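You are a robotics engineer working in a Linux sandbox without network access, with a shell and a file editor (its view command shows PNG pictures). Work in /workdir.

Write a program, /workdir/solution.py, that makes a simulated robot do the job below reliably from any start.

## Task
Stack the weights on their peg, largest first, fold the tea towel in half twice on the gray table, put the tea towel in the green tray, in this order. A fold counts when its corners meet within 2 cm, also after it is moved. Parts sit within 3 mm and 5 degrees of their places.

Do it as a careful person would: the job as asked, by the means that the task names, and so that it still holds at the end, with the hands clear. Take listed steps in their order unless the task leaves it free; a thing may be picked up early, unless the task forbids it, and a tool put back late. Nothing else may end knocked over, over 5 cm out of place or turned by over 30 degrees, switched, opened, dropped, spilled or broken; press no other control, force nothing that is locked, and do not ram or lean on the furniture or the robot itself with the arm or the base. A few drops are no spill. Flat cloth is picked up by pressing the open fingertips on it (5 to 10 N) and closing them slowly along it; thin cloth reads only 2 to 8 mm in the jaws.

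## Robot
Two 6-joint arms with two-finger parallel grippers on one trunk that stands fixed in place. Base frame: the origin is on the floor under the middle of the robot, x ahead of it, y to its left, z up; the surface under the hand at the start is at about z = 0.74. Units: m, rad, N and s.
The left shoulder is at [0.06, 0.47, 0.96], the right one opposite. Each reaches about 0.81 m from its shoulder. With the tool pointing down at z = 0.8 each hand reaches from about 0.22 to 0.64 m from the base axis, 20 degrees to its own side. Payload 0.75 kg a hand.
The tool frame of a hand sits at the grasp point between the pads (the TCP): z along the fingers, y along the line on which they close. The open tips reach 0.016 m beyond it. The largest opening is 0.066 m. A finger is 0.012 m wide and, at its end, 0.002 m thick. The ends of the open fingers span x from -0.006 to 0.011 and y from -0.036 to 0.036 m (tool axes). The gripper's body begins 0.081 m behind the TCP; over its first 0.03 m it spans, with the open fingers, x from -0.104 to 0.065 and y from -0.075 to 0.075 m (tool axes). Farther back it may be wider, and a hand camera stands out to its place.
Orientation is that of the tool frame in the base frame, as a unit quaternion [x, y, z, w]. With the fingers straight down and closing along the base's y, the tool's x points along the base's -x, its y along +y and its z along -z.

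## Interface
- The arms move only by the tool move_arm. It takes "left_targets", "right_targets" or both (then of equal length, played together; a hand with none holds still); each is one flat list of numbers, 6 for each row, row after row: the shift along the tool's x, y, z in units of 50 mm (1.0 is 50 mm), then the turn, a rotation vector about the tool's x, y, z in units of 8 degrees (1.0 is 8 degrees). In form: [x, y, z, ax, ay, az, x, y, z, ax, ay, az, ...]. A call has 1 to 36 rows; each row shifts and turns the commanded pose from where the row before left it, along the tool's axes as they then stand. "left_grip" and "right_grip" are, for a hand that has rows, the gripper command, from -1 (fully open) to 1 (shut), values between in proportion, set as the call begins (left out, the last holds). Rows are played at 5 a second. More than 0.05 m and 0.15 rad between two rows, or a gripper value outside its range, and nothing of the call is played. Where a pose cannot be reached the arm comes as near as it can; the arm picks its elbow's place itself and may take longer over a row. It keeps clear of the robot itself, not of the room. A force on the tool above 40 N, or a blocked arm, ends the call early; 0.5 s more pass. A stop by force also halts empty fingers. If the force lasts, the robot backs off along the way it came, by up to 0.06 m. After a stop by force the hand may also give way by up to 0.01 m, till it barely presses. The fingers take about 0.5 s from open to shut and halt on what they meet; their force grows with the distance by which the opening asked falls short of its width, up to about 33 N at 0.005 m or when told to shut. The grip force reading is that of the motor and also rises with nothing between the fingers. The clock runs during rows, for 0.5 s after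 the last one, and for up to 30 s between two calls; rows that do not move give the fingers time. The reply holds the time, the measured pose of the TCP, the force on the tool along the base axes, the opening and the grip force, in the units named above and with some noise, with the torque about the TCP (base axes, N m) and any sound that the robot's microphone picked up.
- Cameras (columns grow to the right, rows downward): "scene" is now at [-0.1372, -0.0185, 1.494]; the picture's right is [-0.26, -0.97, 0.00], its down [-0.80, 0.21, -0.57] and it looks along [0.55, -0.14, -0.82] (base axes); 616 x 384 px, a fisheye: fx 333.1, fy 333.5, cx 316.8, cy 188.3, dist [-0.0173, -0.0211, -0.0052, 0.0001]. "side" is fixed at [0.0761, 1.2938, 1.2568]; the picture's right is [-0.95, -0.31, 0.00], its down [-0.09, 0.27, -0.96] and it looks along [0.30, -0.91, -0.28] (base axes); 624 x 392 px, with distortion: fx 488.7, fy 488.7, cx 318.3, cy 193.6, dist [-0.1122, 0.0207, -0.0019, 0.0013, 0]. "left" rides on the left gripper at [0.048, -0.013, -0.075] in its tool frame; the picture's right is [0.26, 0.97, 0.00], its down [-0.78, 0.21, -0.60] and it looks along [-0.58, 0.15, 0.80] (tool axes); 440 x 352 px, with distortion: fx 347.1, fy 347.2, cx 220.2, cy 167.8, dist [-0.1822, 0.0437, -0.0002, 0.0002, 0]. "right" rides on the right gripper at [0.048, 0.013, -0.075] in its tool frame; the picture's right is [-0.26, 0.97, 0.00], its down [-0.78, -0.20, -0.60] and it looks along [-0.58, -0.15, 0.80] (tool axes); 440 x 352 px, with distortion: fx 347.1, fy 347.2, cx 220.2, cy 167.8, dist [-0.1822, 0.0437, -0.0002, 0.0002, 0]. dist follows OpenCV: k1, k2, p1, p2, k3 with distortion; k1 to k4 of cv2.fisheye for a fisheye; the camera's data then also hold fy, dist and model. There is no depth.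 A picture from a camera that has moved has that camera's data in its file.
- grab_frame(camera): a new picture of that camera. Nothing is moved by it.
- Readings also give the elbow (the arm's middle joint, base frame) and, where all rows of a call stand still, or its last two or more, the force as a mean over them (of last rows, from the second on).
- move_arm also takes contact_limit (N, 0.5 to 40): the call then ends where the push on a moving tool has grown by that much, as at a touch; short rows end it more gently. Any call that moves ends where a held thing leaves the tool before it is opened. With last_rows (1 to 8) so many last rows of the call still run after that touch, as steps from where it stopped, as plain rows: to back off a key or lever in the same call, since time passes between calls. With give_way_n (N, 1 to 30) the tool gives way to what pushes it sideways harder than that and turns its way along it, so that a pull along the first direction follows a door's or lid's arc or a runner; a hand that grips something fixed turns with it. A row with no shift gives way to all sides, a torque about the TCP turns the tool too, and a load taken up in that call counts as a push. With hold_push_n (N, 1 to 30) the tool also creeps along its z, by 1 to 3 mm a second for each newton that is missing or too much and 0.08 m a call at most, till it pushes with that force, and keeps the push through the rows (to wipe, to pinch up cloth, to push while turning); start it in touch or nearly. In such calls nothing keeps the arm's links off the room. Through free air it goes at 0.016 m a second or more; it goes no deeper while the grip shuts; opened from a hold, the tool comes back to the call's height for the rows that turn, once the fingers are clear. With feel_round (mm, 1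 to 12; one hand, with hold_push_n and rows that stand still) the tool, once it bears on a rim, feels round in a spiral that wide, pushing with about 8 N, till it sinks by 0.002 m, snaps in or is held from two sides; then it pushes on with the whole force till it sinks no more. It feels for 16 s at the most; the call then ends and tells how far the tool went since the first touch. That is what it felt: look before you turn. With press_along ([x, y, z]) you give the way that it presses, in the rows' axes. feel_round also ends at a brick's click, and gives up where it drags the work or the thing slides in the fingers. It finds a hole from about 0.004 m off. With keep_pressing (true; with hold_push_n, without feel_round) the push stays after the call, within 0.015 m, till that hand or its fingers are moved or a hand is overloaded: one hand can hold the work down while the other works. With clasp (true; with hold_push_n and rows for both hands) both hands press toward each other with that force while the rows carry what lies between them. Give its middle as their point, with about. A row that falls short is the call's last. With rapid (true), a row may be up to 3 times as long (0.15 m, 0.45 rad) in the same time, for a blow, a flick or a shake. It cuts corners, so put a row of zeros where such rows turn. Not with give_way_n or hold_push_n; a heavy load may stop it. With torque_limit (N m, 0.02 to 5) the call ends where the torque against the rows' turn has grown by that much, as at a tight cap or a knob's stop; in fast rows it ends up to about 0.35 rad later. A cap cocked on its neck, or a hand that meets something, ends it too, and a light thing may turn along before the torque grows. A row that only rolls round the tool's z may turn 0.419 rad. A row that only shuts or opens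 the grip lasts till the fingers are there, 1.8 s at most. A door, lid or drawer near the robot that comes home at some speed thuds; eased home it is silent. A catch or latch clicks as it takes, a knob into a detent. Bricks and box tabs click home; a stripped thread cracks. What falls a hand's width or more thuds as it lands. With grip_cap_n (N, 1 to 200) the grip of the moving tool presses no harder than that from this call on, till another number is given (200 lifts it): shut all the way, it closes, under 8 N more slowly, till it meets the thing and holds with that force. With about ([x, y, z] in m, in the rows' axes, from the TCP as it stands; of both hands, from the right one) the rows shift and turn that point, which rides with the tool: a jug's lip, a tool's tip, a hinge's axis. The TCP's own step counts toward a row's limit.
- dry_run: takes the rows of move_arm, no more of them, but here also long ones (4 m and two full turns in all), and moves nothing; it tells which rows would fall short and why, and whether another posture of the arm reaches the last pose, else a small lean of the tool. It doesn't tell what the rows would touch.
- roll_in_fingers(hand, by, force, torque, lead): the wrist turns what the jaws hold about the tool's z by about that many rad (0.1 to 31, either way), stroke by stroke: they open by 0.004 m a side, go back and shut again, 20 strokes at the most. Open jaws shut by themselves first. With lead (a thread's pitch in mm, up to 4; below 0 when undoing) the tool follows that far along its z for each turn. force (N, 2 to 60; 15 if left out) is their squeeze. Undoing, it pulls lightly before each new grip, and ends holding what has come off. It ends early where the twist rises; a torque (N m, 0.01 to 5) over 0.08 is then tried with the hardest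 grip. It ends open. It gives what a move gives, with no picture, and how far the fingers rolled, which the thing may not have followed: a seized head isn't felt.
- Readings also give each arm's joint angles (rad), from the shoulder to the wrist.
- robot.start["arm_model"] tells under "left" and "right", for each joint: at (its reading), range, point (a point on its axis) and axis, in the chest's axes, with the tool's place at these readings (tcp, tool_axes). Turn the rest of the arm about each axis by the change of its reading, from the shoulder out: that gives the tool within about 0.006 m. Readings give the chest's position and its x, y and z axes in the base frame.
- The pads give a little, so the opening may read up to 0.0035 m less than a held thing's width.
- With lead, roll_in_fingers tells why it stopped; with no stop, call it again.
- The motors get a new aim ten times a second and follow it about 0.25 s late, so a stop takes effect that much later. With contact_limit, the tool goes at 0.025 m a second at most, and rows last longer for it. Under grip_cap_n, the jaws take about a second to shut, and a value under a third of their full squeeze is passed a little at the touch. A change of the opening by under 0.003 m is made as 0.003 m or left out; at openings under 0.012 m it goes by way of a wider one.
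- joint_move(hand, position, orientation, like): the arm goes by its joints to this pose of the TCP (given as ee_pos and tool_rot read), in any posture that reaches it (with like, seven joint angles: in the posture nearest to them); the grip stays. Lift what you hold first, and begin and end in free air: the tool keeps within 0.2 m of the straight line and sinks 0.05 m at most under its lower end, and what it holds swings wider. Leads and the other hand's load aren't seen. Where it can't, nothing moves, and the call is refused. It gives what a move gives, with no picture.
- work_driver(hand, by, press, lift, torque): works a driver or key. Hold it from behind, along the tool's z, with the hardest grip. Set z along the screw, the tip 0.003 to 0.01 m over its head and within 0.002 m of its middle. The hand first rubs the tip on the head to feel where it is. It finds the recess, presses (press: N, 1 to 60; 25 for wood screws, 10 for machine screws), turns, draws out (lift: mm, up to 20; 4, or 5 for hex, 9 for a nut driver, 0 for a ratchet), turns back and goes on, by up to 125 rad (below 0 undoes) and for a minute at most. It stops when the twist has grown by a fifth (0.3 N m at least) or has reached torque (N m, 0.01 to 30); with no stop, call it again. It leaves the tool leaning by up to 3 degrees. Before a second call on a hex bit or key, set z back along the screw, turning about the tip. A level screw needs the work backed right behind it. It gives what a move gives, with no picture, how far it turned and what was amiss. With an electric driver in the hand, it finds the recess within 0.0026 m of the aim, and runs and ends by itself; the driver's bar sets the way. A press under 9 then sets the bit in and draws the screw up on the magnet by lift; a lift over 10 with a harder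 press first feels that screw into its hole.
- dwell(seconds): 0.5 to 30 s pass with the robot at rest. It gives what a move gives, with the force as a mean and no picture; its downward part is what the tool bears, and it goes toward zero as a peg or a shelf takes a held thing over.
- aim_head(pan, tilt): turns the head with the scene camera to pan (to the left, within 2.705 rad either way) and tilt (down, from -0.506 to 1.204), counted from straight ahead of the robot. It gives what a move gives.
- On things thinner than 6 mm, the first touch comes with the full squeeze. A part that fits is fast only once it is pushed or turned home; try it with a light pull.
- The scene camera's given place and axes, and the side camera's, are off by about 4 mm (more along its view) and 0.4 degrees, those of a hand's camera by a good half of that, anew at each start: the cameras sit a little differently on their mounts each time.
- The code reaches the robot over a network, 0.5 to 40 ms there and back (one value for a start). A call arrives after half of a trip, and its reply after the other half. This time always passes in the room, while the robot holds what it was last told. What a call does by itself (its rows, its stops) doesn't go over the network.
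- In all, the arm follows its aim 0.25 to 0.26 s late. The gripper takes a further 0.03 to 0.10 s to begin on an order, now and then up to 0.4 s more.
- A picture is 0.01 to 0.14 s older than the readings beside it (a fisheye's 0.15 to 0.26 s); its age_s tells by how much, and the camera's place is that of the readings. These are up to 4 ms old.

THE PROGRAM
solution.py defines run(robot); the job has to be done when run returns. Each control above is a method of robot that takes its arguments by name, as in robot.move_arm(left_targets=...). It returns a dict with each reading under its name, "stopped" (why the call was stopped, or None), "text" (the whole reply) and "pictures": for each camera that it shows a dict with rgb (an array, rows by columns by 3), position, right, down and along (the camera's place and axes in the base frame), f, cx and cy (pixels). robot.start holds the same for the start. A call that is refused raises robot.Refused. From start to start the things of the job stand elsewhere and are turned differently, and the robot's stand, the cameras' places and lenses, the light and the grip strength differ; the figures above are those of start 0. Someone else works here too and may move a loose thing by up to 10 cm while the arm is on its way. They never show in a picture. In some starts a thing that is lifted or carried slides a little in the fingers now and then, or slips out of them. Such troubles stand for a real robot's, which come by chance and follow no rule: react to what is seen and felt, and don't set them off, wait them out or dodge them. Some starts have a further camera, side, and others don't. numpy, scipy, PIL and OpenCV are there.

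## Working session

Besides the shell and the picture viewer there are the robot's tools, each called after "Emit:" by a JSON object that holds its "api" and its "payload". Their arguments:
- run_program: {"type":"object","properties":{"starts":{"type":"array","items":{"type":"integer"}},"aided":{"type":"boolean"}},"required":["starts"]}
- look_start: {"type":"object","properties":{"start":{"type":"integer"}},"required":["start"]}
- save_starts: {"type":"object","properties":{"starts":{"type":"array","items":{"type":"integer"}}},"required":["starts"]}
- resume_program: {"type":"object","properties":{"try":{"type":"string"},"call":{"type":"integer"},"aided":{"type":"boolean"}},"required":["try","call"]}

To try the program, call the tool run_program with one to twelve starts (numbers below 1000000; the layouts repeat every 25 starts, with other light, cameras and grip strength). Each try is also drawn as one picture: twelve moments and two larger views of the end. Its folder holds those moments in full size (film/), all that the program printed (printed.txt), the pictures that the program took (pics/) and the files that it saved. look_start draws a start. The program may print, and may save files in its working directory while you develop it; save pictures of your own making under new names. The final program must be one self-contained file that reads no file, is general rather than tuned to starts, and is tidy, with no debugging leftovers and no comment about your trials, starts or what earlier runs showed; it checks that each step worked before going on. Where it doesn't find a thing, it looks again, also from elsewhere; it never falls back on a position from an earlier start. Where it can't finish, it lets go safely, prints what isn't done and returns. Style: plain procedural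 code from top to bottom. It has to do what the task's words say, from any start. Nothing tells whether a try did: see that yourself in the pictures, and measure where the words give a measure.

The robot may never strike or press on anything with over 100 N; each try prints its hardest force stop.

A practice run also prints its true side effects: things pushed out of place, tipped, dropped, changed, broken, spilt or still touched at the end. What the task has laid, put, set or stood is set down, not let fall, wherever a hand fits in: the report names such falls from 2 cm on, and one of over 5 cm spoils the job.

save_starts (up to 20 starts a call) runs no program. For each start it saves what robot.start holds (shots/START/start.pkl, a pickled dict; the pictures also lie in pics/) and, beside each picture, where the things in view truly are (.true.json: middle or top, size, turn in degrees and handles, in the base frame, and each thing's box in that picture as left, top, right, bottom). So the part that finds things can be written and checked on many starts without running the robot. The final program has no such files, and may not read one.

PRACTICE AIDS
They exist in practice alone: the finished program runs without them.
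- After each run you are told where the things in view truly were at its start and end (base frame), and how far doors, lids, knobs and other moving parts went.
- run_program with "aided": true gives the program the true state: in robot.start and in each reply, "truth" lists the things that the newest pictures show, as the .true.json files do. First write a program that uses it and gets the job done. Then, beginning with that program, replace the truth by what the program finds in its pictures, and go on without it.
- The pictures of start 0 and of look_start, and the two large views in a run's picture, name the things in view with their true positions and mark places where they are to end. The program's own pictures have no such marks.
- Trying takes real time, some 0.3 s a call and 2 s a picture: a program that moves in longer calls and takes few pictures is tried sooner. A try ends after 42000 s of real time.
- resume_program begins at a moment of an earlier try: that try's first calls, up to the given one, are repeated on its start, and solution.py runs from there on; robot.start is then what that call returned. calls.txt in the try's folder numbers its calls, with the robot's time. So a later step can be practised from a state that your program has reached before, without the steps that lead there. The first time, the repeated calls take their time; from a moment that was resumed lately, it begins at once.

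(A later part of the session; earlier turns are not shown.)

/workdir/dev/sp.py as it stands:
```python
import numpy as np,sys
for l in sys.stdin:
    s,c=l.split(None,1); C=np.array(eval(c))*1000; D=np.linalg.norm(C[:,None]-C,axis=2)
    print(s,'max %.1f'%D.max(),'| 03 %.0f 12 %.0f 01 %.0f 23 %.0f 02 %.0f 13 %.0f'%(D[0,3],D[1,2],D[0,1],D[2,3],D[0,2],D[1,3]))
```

View /workdir/view/a.png

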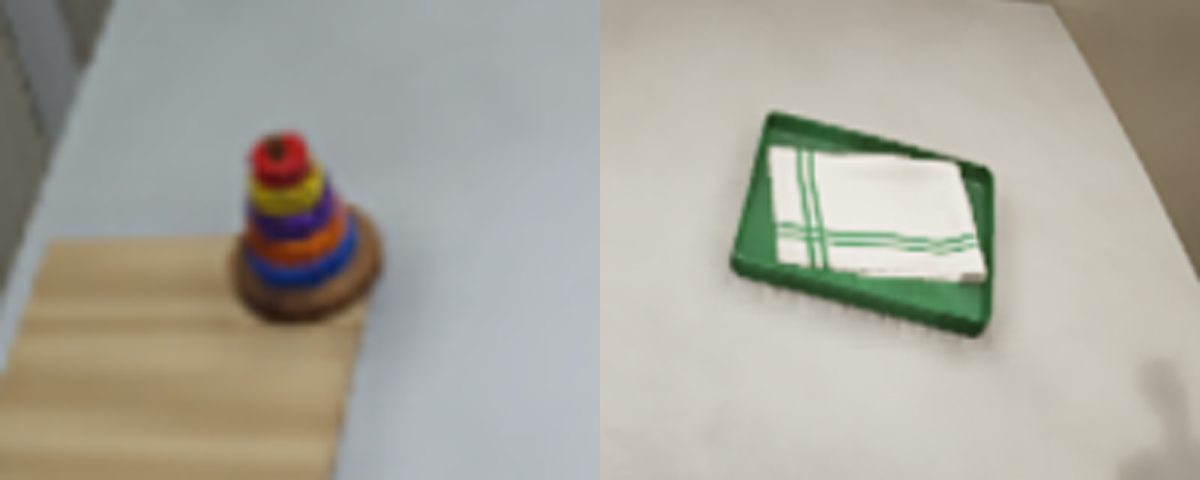

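Emit:
{"api": "run_program", "payload": {"starts": [267,269,270,271,272,273,274,275,276,277,278,279], "aided": false}}

```text
start 267: the program ran to its end; ended at 476 s after 321 calls; force stops 0; side effects: none; picture: runs/066_start267/film.png
truly, at the start (base frame, m): peg stand middle [0.622, 0.411, 0.792], turned -68.0 degrees; blue pattern weight middle [0.281, 0.365, 0.752], turned -99.0 degrees; orange pattern weight middle [0.427, 0.277, 0.756], turned 156.0 degrees; purple pattern weight middle [0.454, 0.367, 0.756], turned 149.0 degrees; yellow pattern weight middle [0.365, 0.373, 0.756], turned -59.0 degrees; red pattern weight middle [0.283, 0.266, 0.747], turned -105.0 degrees; tea towel middle [0.501, -0.015, 0.741], its own corners [[0.336, 0.212, 0.741], [0.345, -0.23, 0.741], [0.66, -0.235, 0.742], [0.652, 0.208, 0.741]], 100% lying open; gray table top [0.632, -0.18, 0.74], turned 90.0 degrees; linen tray top [0.534, -0.411, 0.744], turned -100.0 degrees; weights board middle [0.452, 0.345, 0.744], turned 90.0 degrees
truly, at the end (base frame, m): peg stand middle [0.58, 0.408, 0.795], turned -69.0 degrees; blue pattern weight middle [0.579, 0.408, 0.768], turned 65.0 degrees; orange pattern weight middle [0.579, 0.407, 0.782], turned 175.0 degrees; purple pattern weight middle [0.579, 0.407, 0.796], turned 156.0 degrees; yellow pattern weight middle [0.58, 0.407, 0.81], turned 174.0 degrees; red pattern weight middle [0.58, 0.407, 0.824], turned 66.0 degrees; tea towel middle [0.537, -0.41, 0.749], its own corners [[0.477, -0.288, 0.745], [0.483, -0.295, 0.749], [0.469, -0.299, 0.751], [0.476, -0.302, 0.745]], 25% lying open; gray table top [0.632, -0.18, 0.74], turned 90.0 degrees; linen tray top [0.534, -0.411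, 0.744], turned -100.0 degrees; weights board middle [0.452, 0.345, 0.744], turned 90.0 degrees; green tray middle [0.534, -0.411, 0.755], turned -100.0 degrees
The weights are stacked and the folded tea towel lies in the tray.

start 269: the program ran to its end; ended at 441 s after 305 calls; force stops 0; side effects: none; picture: runs/066_start269/film.png
truly, at the start (base frame, m): peg stand middle [0.601, 0.33, 0.795], turned -34.0 degrees; blue pattern weight middle [0.326, 0.388, 0.756], turned -156.0 degrees; orange pattern weight middle [0.455, 0.302, 0.756], turned 27.0 degrees; purple pattern weight middle [0.448, 0.424, 0.756], turned 86.0 degrees; yellow pattern weight middle [0.558, 0.423, 0.756], turned 2.0 degrees; red pattern weight middle [0.619, 0.441, 0.756], turned -167.0 degrees; tea towel middle [0.458, 0.031, 0.741], its own corners [[0.296, 0.261, 0.741], [0.299, -0.182, 0.741], [0.614, -0.191, 0.742], [0.612, 0.252, 0.741]], 100% lying open; gray table top [0.632, -0.13, 0.74], turned 90.0 degrees; linen tray top [0.507, -0.335, 0.744], turned -92.0 degrees; weights board middle [0.472, 0.388, 0.744], turned 86.0 degrees; green tray middle [0.507, -0.335, 0.755], turned -92.0 degrees
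truly, at the end (base frame, m): peg stand middle [0.598, 0.33, 0.795], turned -34.0 degrees; blue pattern weight middle [0.597, 0.329, 0.768], turned 155.0 degrees; orange pattern weight middle [0.597, 0.33, 0.782], turned 36.0 degrees; purple pattern weight middle [0.597, 0.33, 0.796], turned 78.0 degrees; yellow pattern weight middle [0.598, 0.33, 0.81], turned -24.0 degrees; red pattern weight middle [0.598, 0.33, 0.824], turned -179.0 degrees; tea towel middle [0.509, -0.339, 0.748], its own corners [[0.431, -0.228, 0.745], [0.436, -0.237, 0.749], [0.428, -0.24, 0.751], [0.432, -0.24, 0.745]], 26% lying open; gray table top [0.632, -0.13, 0.74], turned 90.0 degrees; linen tray top [0.507, -0.34, 0.744], turned -91.0 degrees; weights board middle [0.472, 0.388, 0.744], turned 86.0 degrees
The weights are stacked and the folded tea towel lies in the tray.

start 270: the program ran to its end; ended at 466 s after 322 calls; force stops 0; side effects: none; picture: runs/066_start270/film.png
truly, at the start (base frame, m): peg stand middle [0.614, 0.311, 0.793], turned 138.0 degrees; blue pattern weight middle [0.293, 0.388, 0.754], turned 72.0 degrees; orange pattern weight middle [0.437, 0.3, 0.756], turned 90.0 degrees; purple pattern weight middle [0.29, 0.273, 0.753], turned 117.0 degrees; yellow pattern weight middle [0.416, 0.438, 0.756], turned 159.0 degrees; red pattern weight middle [0.511, 0.309, 0.756], turned -88.0 degrees; tea towel middle [0.504, -0.004, 0.741], its own corners [[0.337, 0.222, 0.741], [0.35, -0.221, 0.741], [0.665, -0.223, 0.742], [0.653, 0.22, 0.741]], 100% lying open; gray table top [0.632, -0.18, 0.74], turned 90.0 degrees; linen tray top [0.557, -0.444, 0.744], turned -96.0 degrees; weights board middle [0.452, 0.345, 0.744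], turned 90.0 degrees
truly, at the end (base frame, m): peg stand middle [0.583, 0.308, 0.795], turned 138.0 degrees; blue pattern weight middle [0.584, 0.308, 0.768], turned -154.0 degrees; orange pattern weight middle [0.583, 0.308, 0.782], turned 97.0 degrees; purple pattern weight middle [0.583, 0.308, 0.796], turned -99.0 degrees; yellow pattern weight middle [0.584, 0.308, 0.81], turned 147.0 degrees; red pattern weight middle [0.582, 0.308, 0.824], turned -88.0 degrees; tea towel middle [0.564, -0.439, 0.748], its own corners [[0.5, -0.32, 0.746], [0.503, -0.329, 0.748], [0.492, -0.33, 0.751], [0.499, -0.333, 0.745]], 26% lying open; gray table top [0.632, -0.18, 0.74], turned 90.0 degrees; linen tray top [0.557, -0.444, 0.744], turned -96.0 degrees; green tray middle [0.557, -0.444, 0.755], turned -96.0 degrees
The weights are stacked and the folded tea towel lies in the tray.

start 271: the program ran to its end; ended at 420 s after 286 calls; force stops 0; side effects: none; picture: runs/066_start271/film.png
truly, at the start (base frame, m): peg stand middle [0.592, 0.293, 0.795], turned -138.0 degrees; blue pattern weight middle [0.299, 0.386, 0.753], turned -100.0 degrees; orange pattern weight middle [0.298, 0.305, 0.753], turned -84.0 degrees; purple pattern weight middle [0.479, 0.321, 0.756], turned 51.0 degrees; yellow pattern weight middle [0.421, 0.395, 0.756], turned -155.0 degrees; red pattern weight middle [0.454, 0.237, 0.752], turned 122.0 degrees; tea towel middle [0.471, -0.003, 0.741], its own corners [[0.309, 0.227, 0.741], [0.311, -0.217, 0.741], [0.627, -0.226, 0.742], [0.625, 0.217, 0.741]], 100% lying open; gray table top [0.632, -0.18, 0.74], turned 90.0 degrees; linen tray top [0.507, -0.419, 0.744], turned -93.0 degrees; weights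 board middle [0.465, 0.342, 0.744], turned 88.0 degrees
truly, at the end (base frame, m): peg stand middle [0.592, 0.293, 0.795], turned -138.0 degrees; blue pattern weight middle [0.592, 0.292, 0.768], turned 30.0 degrees; orange pattern weight middle [0.592, 0.293, 0.782], turned 56.0 degrees; purple pattern weight middle [0.593, 0.292, 0.796], turned 53.0 degrees; yellow pattern weight middle [0.592, 0.292, 0.81], turned -162.0 degrees; red pattern weight middle [0.592, 0.292, 0.824], turned 15.0 degrees; tea towel middle [0.515, -0.42, 0.749], its own corners [[0.441, -0.306, 0.745], [0.446, -0.316, 0.748], [0.436, -0.318, 0.751], [0.439, -0.32, 0.745]], 27% lying open; gray table top [0.632, -0.18, 0.74], turned 90.0 degrees; linen tray top [0.507, -0.419, 0.744], turned -93.0 degrees; green tray middle [0.507, -0.419, 0.755], turned -93.0 degrees
The weights are stacked and the folded tea towel lies in the tray.

start 272: the program ran to its end; ended at 487 s after 344 calls; force stops 0; side effects: none; picture: runs/066_start272/film.png
truly, at the start (base frame, m): peg stand middle [0.6, 0.307, 0.795], turned -117.0 degrees; blue pattern weight middle [0.387, 0.432, 0.756], turned 123.0 degrees; orange pattern weight middle [0.487, 0.35, 0.756], turned 90.0 degrees; purple pattern weight middle [0.354, 0.337, 0.756], turned -52.0 degrees; yellow pattern weight middle [0.498, 0.414, 0.756], turned 53.0 degrees; red pattern weight middle [0.605, 0.471, 0.756], turned 175.0 degrees; tea towel middle [0.521, 0.047, 0.741], its own corners [[0.359, 0.277, 0.741], [0.361, -0.167, 0.741], [0.677, -0.176, 0.742], [0.675, 0.267, 0.741]], 100% lying open; gray table top [0.682, -0.13, 0.74], turned 90.0 degrees; linen tray top [0.562, -0.393, 0.744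], turned -106.0 degrees; weights board middle [0.502, 0.395, 0.744], turned 90.0 degrees
truly, at the end (base frame, m): peg stand middle [0.599, 0.346, 0.795], turned -117.0 degrees; blue pattern weight middle [0.599, 0.346, 0.768], turned 117.0 degrees; orange pattern weight middle [0.598, 0.346, 0.782], turned 93.0 degrees; purple pattern weight middle [0.598, 0.346, 0.796], turned -40.0 degrees; yellow pattern weight middle [0.598, 0.346, 0.81], turned 48.0 degrees; red pattern weight middle [0.599, 0.345, 0.824], turned 149.0 degrees; tea towel middle [0.558, -0.4, 0.749], its own corners [[0.505, -0.276, 0.745], [0.508, -0.284, 0.749], [0.496, -0.283, 0.751], [0.503, -0.29, 0.745]], 27% lying open; gray table top [0.682, -0.13, 0.74], turned 90.0 degrees; linen tray top [0.562, -0.393, 0.744], turned -106.0 degrees; weights board middle [0.502, 0.395, 0.744], turned 90.0 degrees
The weights are stacked and the folded tea towel lies in the tray.

start 273: the program ran to its end; ended at 463 s after 325 calls; force stops 0; side effects: none; picture: runs/066_start273/film.png
truly, at the start (base frame, m): peg stand middle [0.548, 0.235, 0.793], turned -61.0 degrees; blue pattern weight middle [0.285, 0.384, 0.753], turned 81.0 degrees; orange pattern weight middle [0.413, 0.304, 0.756], turned 3.0 degrees; purple pattern weight middle [0.32, 0.263, 0.756], turned 136.0 degrees; yellow pattern weight middle [0.472, 0.405, 0.756], turned 65.0 degrees; red pattern weight middle [0.566, 0.414, 0.756], turned -171.0 degrees; tea towel middle [0.471, -0.003, 0.741], its own corners [[0.309, 0.227, 0.741], [0.312, -0.216, 0.741], [0.627, -0.226, 0.742], [0.625, 0.218, 0.741]], 100% lying open; gray table top [0.632, -0.18, 0.74], turned 90.0 degrees; linen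 tray top [0.56, -0.436, 0.744], turned -65.0 degrees; weights board middle [0.452, 0.345, 0.744], turned 90.0 degrees
truly, at the end (base frame, m): peg stand middle [0.548, 0.276, 0.795], turned -60.0 degrees; blue pattern weight middle [0.549, 0.276, 0.768], turned -151.0 degrees; orange pattern weight middle [0.549, 0.277, 0.782], turned -21.0 degrees; purple pattern weight middle [0.549, 0.277, 0.796], turned 156.0 degrees; yellow pattern weight middle [0.548, 0.276, 0.81], turned 52.0 degrees; red pattern weight middle [0.549, 0.276, 0.824], turned 172.0 degrees; tea towel middle [0.565, -0.439, 0.749], its own corners [[0.454, -0.362, 0.745], [0.461, -0.369, 0.748], [0.451, -0.375, 0.751], [0.458, -0.376, 0.745]], 26% lying open; gray table top [0.632, -0.18, 0.74], turned 90.0 degrees; linen tray top [0.56, -0.436, 0.744], turned -65.0 degrees; weights board middle [0.452, 0.345, 0.744], turned 90.0 degrees
The weights are stacked and the folded tea towel lies in the tray.

start 274: the program ran to its end; ended at 427 s after 300 calls; force stops 0; side effects: none; picture: runs/066_start274/film.png
truly, at the start (base frame, m): peg stand middle [0.591, 0.308, 0.795], turned 87.0 degrees; blue pattern weight middle [0.3, 0.292, 0.756], turned 16.0 degrees; orange pattern weight middle [0.465, 0.177, 0.756], turned 170.0 degrees; purple pattern weight middle [0.366, 0.218, 0.756], turned 107.0 degrees; yellow pattern weight middle [0.292, 0.182, 0.755], turned -12.0 degrees; red pattern weight middle [0.578, 0.192, 0.756], turned 101.0 degrees; tea towel middle [0.466, -0.12, 0.741], its own corners [[0.304, 0.11, 0.741], [0.306, -0.333, 0.741], [0.622, -0.343, 0.742], [0.62, 0.1, 0.741]], 100% lying open; gray table top [0.632, -0.28, 0.74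], turned 90.0 degrees; linen tray top [0.553, -0.553, 0.744], turned -90.0 degrees; weights board middle [0.447, 0.244, 0.744], turned 89.0 degrees
truly, at the end (base frame, m): peg stand middle [0.574, 0.306, 0.795], turned 87.0 degrees; blue pattern weight middle [0.574, 0.306, 0.768], turned -9.0 degrees; orange pattern weight middle [0.574, 0.307, 0.782], turned -172.0 degrees; purple pattern weight middle [0.575, 0.306, 0.796], turned 128.0 degrees; yellow pattern weight middle [0.574, 0.306, 0.81], turned 126.0 degrees; red pattern weight middle [0.575, 0.306, 0.824], turned 112.0 degrees; tea towel middle [0.555, -0.555, 0.748], its own corners [[0.477, -0.444, 0.745], [0.48, -0.453, 0.749], [0.471, -0.455, 0.752], [0.476, -0.458, 0.745]], 27% lying open; gray table top [0.632, -0.28, 0.74], turned 90.0 degrees; linen tray top [0.553, -0.553, 0.744], turned -90.0 degrees; green tray middle [0.553, -0.553, 0.755], turned -90.0 degrees
The weights are stacked and the folded tea towel lies in the tray.

start 275: the program ran to its end; ended at 421 s after 295 calls; force stops 0; side effects: none; picture: runs/066_start275/film.png
truly, at the start (base frame, m): peg stand middle [0.592, 0.283, 0.795], turned -162.0 degrees; blue pattern weight middle [0.38, 0.424, 0.756], turned 70.0 degrees; orange pattern weight middle [0.428, 0.293, 0.756], turned 91.0 degrees; purple pattern weight middle [0.285, 0.287, 0.754], turned -162.0 degrees; yellow pattern weight middle [0.531, 0.411, 0.756], turned -64.0 degrees; red pattern weight middle [0.619, 0.416, 0.747], turned -62.0 degrees; tea towel middle [0.482, -0.017, 0.741], its own corners [[0.321, 0.213, 0.741], [0.322, -0.23, 0.741], [0.637, -0.24, 0.742], [0.637, 0.203, 0.741]], 100% lying open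; gray table top [0.632, -0.18, 0.74], turned 90.0 degrees; linen tray top [0.487, -0.432, 0.744], turned -101.0 degrees; weights board middle [0.442, 0.338, 0.744], turned 91.0 degrees
truly, at the end (base frame, m): peg stand middle [0.57, 0.284, 0.795], turned -162.0 degrees; blue pattern weight middle [0.569, 0.284, 0.768], turned 56.0 degrees; orange pattern weight middle [0.57, 0.285, 0.782], turned 96.0 degrees; purple pattern weight middle [0.57, 0.285, 0.796], turned -18.0 degrees; yellow pattern weight middle [0.57, 0.284, 0.81], turned -77.0 degrees; red pattern weight middle [0.57, 0.284, 0.824], turned -86.0 degrees; tea towel middle [0.487, -0.44, 0.748], its own corners [[0.43, -0.322, 0.745], [0.431, -0.327, 0.749], [0.424, -0.319, 0.751], [0.427, -0.338, 0.745]], 27% lying open; gray table top [0.632, -0.18, 0.74], turned 90.0 degrees; linen tray top [0.487, -0.432, 0.744], turned -101.0 degrees; green tray middle [0.487, -0.432, 0.755], turned -101.0 degrees
The weights are stacked and the folded tea towel lies in the tray.

start 276: the program ran to its end; ended at 440 s after 302 calls; force stops 0; side effects: none; picture: runs/066_start276/film.png
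truly, at the start (base frame, m): peg stand middle [0.58, 0.302, 0.795], turned -16.0 degrees; blue pattern weight middle [0.6, 0.478, 0.756], turned -153.0 degrees; orange pattern weight middle [0.442, 0.308, 0.756], turned 13.0 degrees; purple pattern weight middle [0.294, 0.455, 0.754], turned -32.0 degrees; yellow pattern weight middle [0.428, 0.407, 0.756], turned 138.0 degrees; red pattern weight middle [0.51, 0.441, 0.756], turned -159.0 degrees; tea towel middle [0.471, 0.047, 0.741], its own corners [[0.309, 0.277, 0.741], [0.311, -0.167, 0.741], [0.627, -0.176, 0.742], [0.625, 0.267, 0.741]], 100% lying open; gray table top [0.632, -0.13, 0.74], turned 90.0 degrees; linen tray top [0.492, -0.334, 0.744], turned -97.0 degrees; weights board middle [0.452, 0.395, 0.744], turned 90.0 degrees; green tray middle [0.492, -0.334, 0.755], turned -97.0 degrees
truly, at the end (base frame, m): peg stand middle [0.579, 0.342, 0.795], turned -16.0 degrees; blue pattern weight middle [0.579, 0.342, 0.768], turned -167.0 degrees; orange pattern weight middle [0.579, 0.342, 0.782], turned 21.0 degrees; purple pattern weight middle [0.579, 0.343, 0.796], turned 168.0 degrees; yellow pattern weight middle [0.579, 0.342, 0.81], turned 133.0 degrees; red pattern weight middle [0.578, 0.343, 0.824], turned -177.0 degrees; tea towel middle [0.498, -0.344, 0.749], its own corners [[0.433, -0.227, 0.746], [0.439, -0.232, 0.749], [0.425, -0.234, 0.751], [0.434, -0.239, 0.745]], 26% lying open; gray table top [0.632, -0.13, 0.74], turned 90.0 degrees; linen tray top [0.492, -0.334, 0.744], turned -97.0 degrees; weights board middle [0.452, 0.395, 0.744], turned 90.0 degrees
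The weights are stacked and the folded tea towel lies in the tray.

start 277: the program ran to its end; ended at 719 s after 488 calls; force stops 0; side effects: none; picture: runs/066_start277/film.png
truly, at the start (base frame, m): peg stand middle [0.672, 0.37, 0.793], turned 82.0 degrees; blue pattern weight middle [0.339, 0.391, 0.753], turned 134.0 degrees; orange pattern weight middle [0.497, 0.255, 0.756], turned -150.0 degrees; purple pattern weight middle [0.423, 0.314, 0.756], turned -87.0 degrees; yellow pattern weight middle [0.489, 0.384, 0.756], turned 88.0 degrees; red pattern weight middle [0.546, 0.4, 0.756], turned 56.0 degrees; tea towel middle [0.557, -0.019, 0.741], its own corners [[0.396, 0.211, 0.741], [0.397, -0.232, 0.741], [0.712, -0.242, 0.742], [0.712, 0.201, 0.741]], 100% lying open; gray table top [0.682, -0.18, 0.74], turned 90.0 degrees; linen tray top [0.644, -0.424, 0.744], turned -99.0 degrees; weights board middle [0.503, 0.338, 0.744], turned 88.0 degrees
truly, at the end (base frame, m): peg stand middle [0.716, 0.306, 0.786], turned 62.0 degrees; blue pattern weight middle [0.717, 0.307, 0.759], turned -101.0 degrees; orange pattern weight middle [0.716, 0.306, 0.773], turned 170.0 degrees; purple pattern weight middle [0.717, 0.307, 0.787], turned 23.0 degrees; yellow pattern weight middle [0.716, 0.306, 0.801], turned 136.0 degrees; red pattern weight middle [0.716, 0.306, 0.815], turned -45.0 degrees; tea towel middle [0.651, -0.429, 0.749], its own corners [[0.595, -0.307, 0.745], [0.595, -0.315, 0.749], [0.584, -0.314, 0.751], [0.594, -0.32, 0.745]], 26% lying open; gray table top [0.682, -0.18, 0.74], turned 90.0 degrees; linen tray top [0.644, -0.424, 0.744], turned -99.0 degrees
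The weights are stacked and the folded tea towel lies in the tray.

start 278: the program ran to its end; ended at 477 s after 342 calls; force stops 0; side effects: none; picture: runs/066_start278/film.png
truly, at the start (base frame, m): peg stand middle [0.63, 0.335, 0.794], turned -138.0 degrees; blue pattern weight middle [0.367, 0.374, 0.756], turned 94.0 degrees; orange pattern weight middle [0.479, 0.32, 0.756], turned -124.0 degrees; purple pattern weight middle [0.405, 0.263, 0.756], turned 148.0 degrees; yellow pattern weight middle [0.306, 0.295, 0.752], turned -94.0 degrees; red pattern weight middle [0.443, 0.414, 0.756], turned 167.0 degrees; tea towel middle [0.441, -0.005, 0.741], its own corners [[0.273, 0.22, 0.741], [0.288, -0.223, 0.741], [0.603, -0.223, 0.742], [0.589, 0.219, 0.741]], 100% lying open; gray table top [0.632, -0.18, 0.74], turned 90.0 degrees; linen tray top [0.568, -0.406, 0.744], turned -78.0 degrees; weights board middle [0.47, 0.336, 0.744], turned 94.0 degrees
truly, at the end (base frame, m): peg stand middle [0.599, 0.331, 0.795], turned -140.0 degrees; blue pattern weight middle [0.6, 0.331, 0.768], turned 116.0 degrees; orange pattern weight middle [0.6, 0.331, 0.782], turned -127.0 degrees; purple pattern weight middle [0.598, 0.331, 0.796], turned 165.0 degrees; yellow pattern weight middle [0.598, 0.331, 0.81], turned 53.0 degrees; red pattern weight middle [0.6, 0.331, 0.824], turned 163.0 degrees; tea towel middle [0.569, -0.399, 0.749], its own corners [[0.468, -0.307, 0.745], [0.475, -0.318, 0.749], [0.468, -0.316, 0.751], [0.471, -0.322, 0.745]], 27% lying open; gray table top [0.632, -0.18, 0.74], turned 90.0 degrees; linen tray top [0.568, -0.406, 0.744], turned -78.0 degrees
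The weights are stacked and the folded tea towel lies in the tray.

start 279: the program ran to its end; ended at 404 s after 283 calls; force stops 0; side effects: none; picture: runs/066_start279/film.png
truly, at the start (base frame, m): peg stand middle [0.601, 0.235, 0.795], turned -173.0 degrees; blue pattern weight middle [0.33, 0.34, 0.756], turned 20.0 degrees; orange pattern weight middle [0.441, 0.261, 0.756], turned -120.0 degrees; purple pattern weight middle [0.333, 0.24, 0.756], turned 56.0 degrees; yellow pattern weight middle [0.521, 0.309, 0.756], turned -160.0 degrees; red pattern weight middle [0.606, 0.359, 0.756], turned 78.0 degrees; tea towel middle [0.482, -0.069, 0.741], its own corners [[0.319, 0.16, 0.741], [0.324, -0.283, 0.741], [0.639, -0.29, 0.742], [0.635, 0.152, 0.741]], 100% lying open; gray table top [0.632, -0.23, 0.74], turned 90.0 degrees; linen tray top [0.562, -0.475, 0.744], turned -83.0 degrees; weights board middle [0.468, 0.285, 0.744], turned 90.0 degrees
truly, at the end (base frame, m): peg stand middle [0.601, 0.236, 0.795], turned -173.0 degrees; blue pattern weight middle [0.601, 0.237, 0.768], turned -28.0 degrees; orange pattern weight middle [0.6, 0.236, 0.782], turned -114.0 degrees; purple pattern weight middle [0.601, 0.235, 0.796], turned 73.0 degrees; yellow pattern weight middle [0.6, 0.236, 0.81], turned -165.0 degrees; red pattern weight middle [0.601, 0.235, 0.824], turned 66.0 degrees; tea towel middle [0.565, -0.475, 0.748], its own corners [[0.478, -0.369, 0.745], [0.483, -0.379, 0.749], [0.476, -0.382, 0.751], [0.479, -0.384, 0.745]], 27% lying open; gray table top [0.632, -0.23, 0.74], turned 90.0 degrees; linen tray top [0.562, -0.475, 0.744], turned -83.0 degrees; green tray middle [0.562, -0.475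, 0.755], turned -83.0 degrees
The weights are stacked and the folded tea towel lies in the tray.
```

```bash
cd /workdir && cmp solution.py final_065.py && echo same; python3 dev/sp.py <<'E'
267 [[0.477, -0.288, 0.745], [0.483, -0.295, 0.749], [0.469, -0.299, 0.751], [0.476, -0.302, 0.745]]
269 [[0.431, -0.228, 0.745], [0.436, -0.237, 0.749], [0.428, -0.24, 0.751], [0.432, -0.24, 0.745]]
270 [[0.5, -0.32, 0.746], [0.503, -0.329, 0.748], [0.492, -0.33, 0.751], [0.499, -0.333, 0.745]]
271 [[0.441, -0.306, 0.745], [0.446, -0.316, 0.748], [0.436, -0.318, 0.751], [0.439, -0.32, 0.745]]
272 [[0.505, -0.276, 0.745], [0.508, -0.284, 0.749], [0.496, -0.283, 0.751], [0.503, -0.29, 0.745]]
273 [[0.454, -0.362, 0.745], [0.461, -0.369, 0.748], [0.451, -0.375, 0.751], [0.458, -0.376, 0.745]]
274 [[0.477, -0.444, 0.745], [0.48, -0.453, 0.749], [0.471, -0.455, 0.752], [0.476, -0.458, 0.745]]
275 [[0.43, -0.322, 0.745], [0.431, -0.327, 0.749], [0.424, -0.319, 0.751], [0.427, -0.338, 0.745]]
276 [[0.433, -0.227, 0.746], [0.439, -0.232, 0.749], [0.425, -0.234, 0.751], [0.434, -0.239, 0.745]]
277 [[0.595, -0.307, 0.745], [0.595, -0.315, 0.749], [0.584, -0.314, 0.751], [0.594, -0.32, 0.745]]
278 [[0.468, -0.307, 0.745], [0.475, -0.318, 0.749], [0.468, -0.316, 0.751], [0.471, -0.322, 0.745]]
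279 [[0.478, -0.369, 0.745], [0.483, -0.379, 0.749], [0.476, -0.382, 0.751], [0.479, -0.384, 0.745]]
E
cat dev/up.py | head -40; ls runs/066_start275/pics | tail -22; tail -75 runs/066_start275/calls.txt | awk '{printf "%s:%s ",$1,substr($4,1,4)}'
```

```text
same
267 max 14.9 | 03 14 12 15 01 10 23 10 02 15 13 11
269 max 13.7 | 03 12 12 9 01 11 23 7 02 14 13 6
270 max 13.7 | 03 13 12 11 01 10 23 10 02 14 13 6
271 max 14.3 | 03 14 12 11 01 12 23 7 02 14 13 9
272 max 14.1 | 03 14 12 12 01 9 23 12 02 13 13 9
273 max 14.6 | 03 15 12 12 01 10 23 9 02 15 13 8
274 max 14.4 | 03 14 12 10 01 10 23 9 02 14 13 8
275 max 20.1 | 03 16 12 11 01 6 23 20 02 9 13 12
276 max 14.3 | 03 12 12 14 01 8 23 12 02 12 13 9
277 max 14.4 | 03 13 12 11 01 9 23 13 02 14 13 6
278 max 15.3 | 03 15 12 8 01 14 23 9 02 11 13 7
279 max 15.0 | 03 15 12 8 01 12 23 7 02 14 13 8
# up.py RUN_startS n1,n2,.. x y : top views (reported pose) of an unaided run's scene pictures
from kn import *
import json
def upic(r,n,cam='scene'):
    f=f'/workdir/runs/{r}/pics/{int(n):03d}_{cam}'; p=json.load(open(f+'.json')); p['rgb']=cv2.cvtColor(cv2.imread(f+'.png'),cv2.COLOR_BGR2RGB); p['pose']=reported_pose(p); return p
if __name__=='__main__':
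    c=np.array([*map(float,sys.argv[3:5]),.75]); ims=[]; t=None; lib.print=lambda *a:0
    for n in sys.argv[2].split(','):
        p=upic(sys.argv[1],n); g=c+np.arange(.27,-.27,-.0015)[None,:,None]*LEFT+np.arange(.22,-.22,-.0015)[:,None,None]*AHEAD
        im=sample(bgr(p),project(p,g)); ims.append(im); t=find_tray(p,t); print(n,t and mm(t['middle']),np.degrees(bearing(t['axis'])).round())
    mont(ims,3,'/workdir/view/a.png',1,sys.argv[2].split(','))
297_scene.json
297_scene.png
298_scene.json
298_scene.png
300_left.json
300_left.png
302_left.json
302_left.png
303_scene.json
303_scene.png
308_scene.json
308_scene.png
309_scene.json
309_scene.png
311_scene.json
311_scene.png
326_scene.json
326_scene.png
328_scene.json
328_scene.png
333_scene.json
333_scene.png
221:move 222:move 223:move 224:grab 225:move 226:grab 227:move 228:grab 229:move 230:grab 231:move 232:grab 233:move 234:grab 235:move 236:move 237:move 238:move 239:move 240:move 241:move 242:move 243:move 244:move 245:move 246:move 247:move 248:move 249:move 250:move 251:move 252:move 253:move 254:move 255:move 256:move 257:move 258:move 259:move 260:grab 261:grab 262:move 263:grab 264:move 265:grab 266:grab 267:move 268:move 269:move 270:move 271:grab 272:grab 273:move 274:grab 275:move 276:move 277:move 278:move 279:move 280:move 281:move 282:move 283:move 284:move 285:move 286:move 287:move 288:grab 289:move 290:grab 291:move 292:move 293:move 294:move 295:grab 
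```

View /workdir/runs/066_start277/film.png

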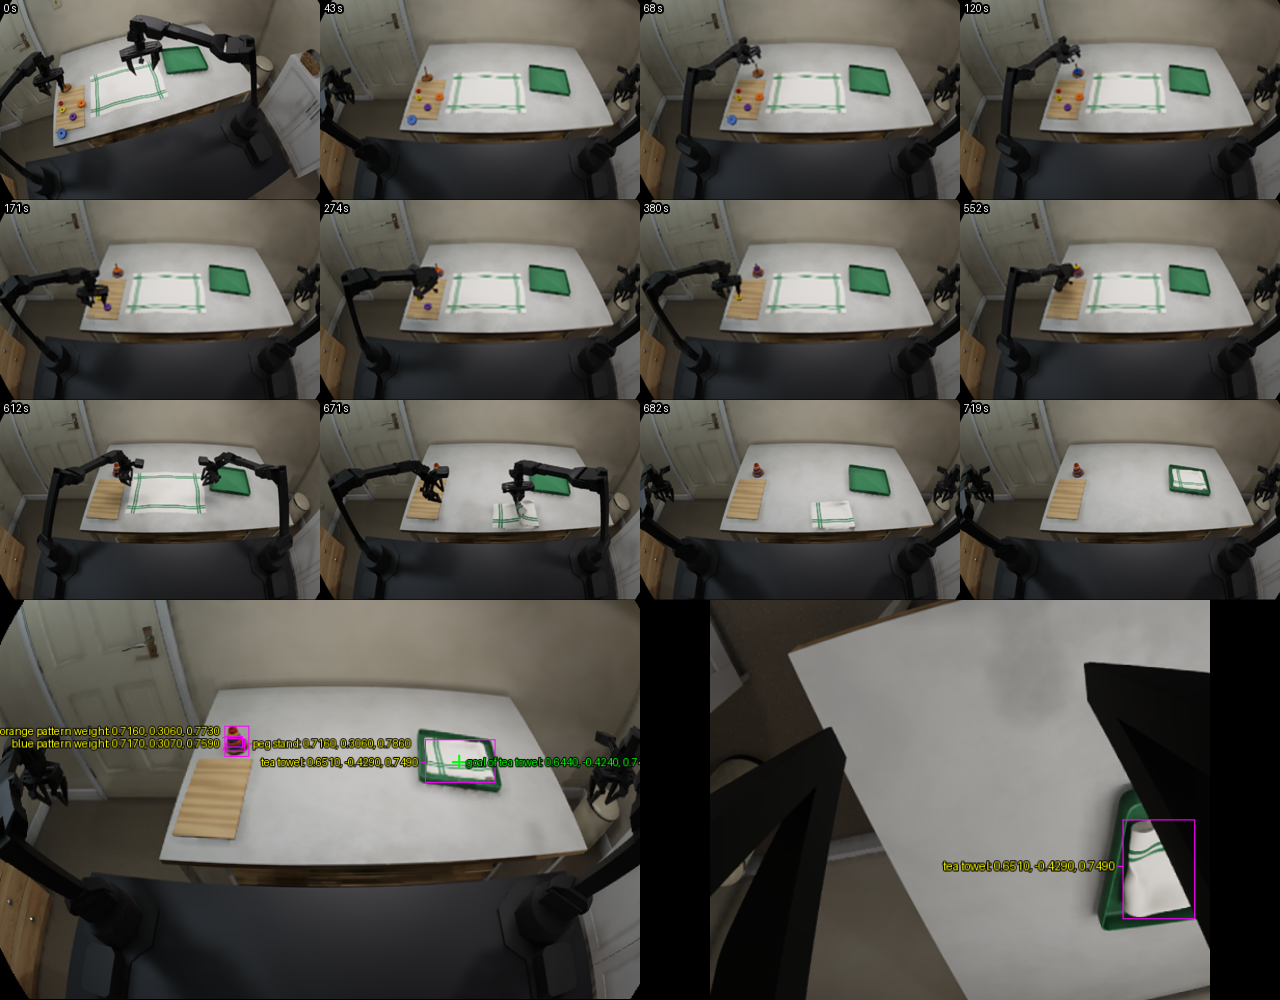

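```bash
cd /workdir && for r in 052_start225 051_start213 052_start208 052_start224; do echo $r; grep -E '\*\* (hang|fold1|r-|up|half|down|fold2|t-shut|tray)|aim|out \[' runs/$r/out.txt | cut -c1-135; done; ls runs/065_start256/pics | grep png | tail -14 | tr '\n' ' '; ls runs/066_start275/pics | grep png | tail -14 | tr '\n' ' '
```

```text
052_start225
[261 329s] ** hang pairs [[-13,12,2],[-9,14,1]] e [-8,441,2] spread 454 at [200,270] 0.95 0.08 [2.1, 2.1] [[212,259,938],[212,-156,940]
[264 333s] ** fold1 pairs [[1,13,0],[-1,14,1]] e [-4,442,-1] spread 455 at [262,270] 0.767 0.52 [2.1, 2.1] 
[273 346s] ** r-open pairs [[2,12,-1],[-1,14,0]] e [-3,440,-12] spread 453 at [261,259] 0.89 0.35 [1.8, 54.6] 
[277 349s] ** r-mid pairs [[2,12,-1],[0,14,0]] e [-2,440,-11] spread 453 at [261,259] 0.894 0.34 [1.8, 17.7] 
[280 351s] ** r-in pairs [[2,12,-1],[0,14,0]] e [-2,440,-11] spread 453 at [261,259] 0.893 0.35 [1.8, 17.7] 
[284 353s] ** r-shut pairs [[2,12,-1],[0,15,0]] e [-2,440,-10] spread 453 at [261,259] 0.894 0.34 [1.8, 2.1] 
[290 362s] ** up pairs [[1,13,0],[-4,16,-5]] e [-35,292,-261] spread 406 at [250,10] 1.022 0.32 [65.7, 1.8] 
[293 364s] out [95,-995,0] held [-1,0,4]
[297 368s] ** half pairs [[1,13,0],[-7,23,-6]] e [-27,152,-123] spread 214 at [250,10] 0.874 0.29 [65.7, 1.8] 
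[298 368s] aim [-2,-1,0] [0,0,4]
[304 372s] ** down pairs [[1,13,0],[1,58,-14]] e [-10,56,-53] spread 109 at [250,10] 0.802 0.26 [65.7, 1.8] [[0,0,-1],[-3,-5,1]]
[308 376s] ** fold2 pairs [[1,13,0],[7,-12,-2]] e [-1,-5,-4] spread 18 at [250,10] 0.776 0.28 [65.7, 66.0] 
[331 404s] ** t-shut pairs [[1,13,0],[7,-12,-2]] e [-2,-4,-4] spread 18 at [250,8] 0.793 0.25 [3.3] 
[344 416s] ** tray pairs [[3,15,0],[7,-11,-2]] e [2,-4,-4] spread 18 at [430,-328] 0.776 0.27 [66.0] 
051_start213
[287 351s] ** hang pairs [[-5,12,-1],[-9,12,1]] e [4,440,0] spread 452 at [258,219] 0.95 0.08 [1.8, 2.5] [[256,210,939],[254,-206,939]]
[290 355s] ** fold1 pairs [[-2,13,0],[-6,13,1]] e [-11,442,9] spread 455 at [305,218] 0.769 0.51 [1.8, 2.7] 
[299 369s] ** r-open pairs [[-2,13,0],[-2,14,2]] e [-5,440,-4] spread 453 at [307,212] 0.89 0.34 [2.2, 54.5] 
[303 372s] ** r-mid pairs [[-2,13,0],[-2,13,2]] e [-5,440,-3] spread 453 at [307,212] 0.891 0.34 [2.2, 17.6] 
[306 374s] ** r-in pairs [[-2,13,0],[-2,13,2]] e [-5,440,-3] spread 453 at [307,212] 0.89 0.34 [2.2, 17.6] 
[310 375s] ** r-shut pairs [[-2,13,0],[-2,13,2]] e [-5,440,-2] spread 453 at [307,212] 0.89 0.34 [2.2, 2.2] 
[316 384s] ** up pairs [[-2,13,0],[-2,17,-5]] e [-28,299,-254] spread 407 at [309,-56] 1.015 0.33 [66.1, 2.2] 
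[319 387s] out [100,-995,0] held [3,0,-1]
[323 391s] ** half pairs [[-2,13,0],[15,58,-22]] e [-14,106,-108] spread 185 at [309,-56] 0.864 0.29 [66.1, 2.2] 
[324 391s] aim [1,-5,0] [3,0,2]
[329 394s] ** down pairs [[-2,13,0],[7,1,-11]] e [-6,26,-41] spread 57 at [309,-56] 0.793 0.27 [66.1, 2.2] [[1,1,0],[-4,-3,1]]
[333 398s] ** fold2 pairs [[-2,13,0],[3,-9,-2]] e [-5,7,-5] spread 20 at [309,-56] 0.767 0.27 [66.1, 65.5] 
[355 424s] ** t-shut pairs [[-2,13,0],[3,-8,-2]] e [-4,6,-5] spread 18 at [309,-56] 0.791 0.25 [3.1] 
[368 436s] ** tray pairs [[-2,16,0],[3,-4,-2]] e [-5,5,-5] spread 17 at [391,-454] 0.77 0.27 [66.1] 
052_start208
[274 359s] ** hang pairs [[0,13,3],[-10,13,-2]] e [-21,442,2] spread 456 at [203,272] 0.949 0.12 [2.1, 2.1] [[212,263,937],[211,-157,93
[277 363s] ** fold1 pairs [[3,13,0],[-5,13,1]] e [-4,443,-1] spread 456 at [262,274] 0.765 0.52 [2.1, 2.1] 
[286 376s] ** r-open pairs [[2,13,0],[-30,11,8]] e [-4,437,-11] spread 449 at [266,266] 0.889 0.35 [1.9, 54.6] 
[290 380s] ** r-mid pairs [[2,13,0],[-31,8,8]] e [-5,436,-11] spread 448 at [266,266] 0.89 0.35 [1.9, 17.6] 
[293 381s] ** r-in pairs [[2,13,0],[-20,13,6]] e [-1,440,-12] spread 453 at [266,266] 0.892 0.35 [1.9, 17.6] 
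[297 388s] ** r-shut pairs [[2,13,0],[-9,15,4]] e [5,441,-14] spread 455 at [266,266] 0.892 0.35 [1.9, 2.5] 
[303 397s] ** up pairs [[2,13,0],[-2,16,-4]] e [-25,298,-256] spread 406 at [248,2] 1.014 0.33 [65.7, 2.3] 
[306 400s] out [40,-999,0] held [0,0,-4]
[310 403s] ** half pairs [[2,14,0],[20,7,-22]] e [-29,78,-108] spread 150 at [248,2] 0.867 0.29 [65.7, 2.3] 
[311 403s] aim [0,0,0] [1,0,-3]
[318 409s] ** down pairs [[2,14,0],[6,-1,-11]] e [-18,16,-51] spread 62 at [246,2] 0.798 0.26 [65.7, 2.3] [[2,2,2],[0,0,-1]]
[322 413s] ** fold2 pairs [[2,13,0],[4,-6,-2]] e [-10,-8,-4] spread 21 at [246,2] 0.77 0.27 [65.7, 65.9] 
[343 439s] ** t-shut pairs [[3,14,0],[4,-7,-2]] e [-10,-8,-4] spread 22 at [246,2] 0.794 0.26 [3.2] 
[356 453s] ** tray pairs [[-2,17,0],[7,-2,-2]] e [-3,-9,-5] spread 19 at [503,-304] 0.774 0.27 [65.9] 
052_start224
[336 427s] ** hang pairs [[3,12,2],[-5,13,0]] e [-3,442,1] spread 454 at [254,234] 0.952 0.08 [2.4, 2.4] [[255,218,939],[256,-196,941]]
[339 431s] ** fold1 pairs [[1,13,0],[-4,13,1]] e [-2,443,9] spread 456 at [308,236] 0.769 0.51 [2.4, 2.4] 
[348 445s] ** r-open pairs [[1,13,0],[-2,14,0]] e [-1,440,-2] spread 454 at [310,226] 0.891 0.35 [2.1, 55.2] 
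[352 448s] ** r-mid pairs [[1,13,0],[-2,14,0]] e [-1,440,-2] spread 454 at [310,226] 0.893 0.35 [2.1, 18.3] 
[355 450s] ** r-in pairs [[0,13,0],[-2,14,0]] e [0,440,-2] spread 454 at [311,226] 0.892 0.35 [2.1, 18.3] 
[359 452s] ** r-shut pairs [[0,13,0],[-3,14,0]] e [1,440,-1] spread 453 at [311,226] 0.893 0.34 [2.1, 2.1] 
[365 461s] ** up pairs [[1,14,0],[-5,14,-5]] e [-33,296,-256] spread 405 at [302,-45] 1.017 0.32 [66.0, 2.1] 
[368 464s] out [105,-994,0] held [-2,0,-2]
[372 467s] ** half pairs [[1,14,0],[3,-3,-12]] e [-19,89,-118] spread 157 at [302,-45] 0.87 0.28 [66.0, 2.1] 
[373 467s] aim [-2,-1,0] [-1,0,-2]
[377 470s] ** down pairs [[0,13,0],[3,-2,-12]] e [-11,21,-48] spread 61 at [303,-44] 0.799 0.26 [66.0, 2.1] [[0,0,1],[-4,-4,0]]
[381 474s] ** fold2 pairs [[0,13,0],[6,-5,-2]] e [-3,-1,-5] spread 13 at [303,-44] 0.769 0.27 [66.0, 66.0] 
[403 500s] ** t-shut pairs [[1,14,0],[5,-5,-2]] e [-3,-1,-5] spread 14 at [302,-44] 0.793 0.25 [7.8] 
[416 513s] ** tray pairs [[0,14,0],[11,4,-2]] e [1,3,-5] spread 15 at [478,-450] 0.774 0.26 [66.0] 
278_left.png 280_scene.png 282_scene.png 312_scene.png 313_scene.png 315_left.png 317_left.png 318_scene.png 324_scene.png 325_scene.png 327_scene.png 341_scene.png 343_scene.png 348_scene.png 265_left.png 267_scene.png 269_scene.png 297_scene.png 298_scene.png 300_left.png 302_left.png 303_scene.png 308_scene.png 309_scene.png 311_scene.png 326_scene.png 328_scene.png 333_scene.png 
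```

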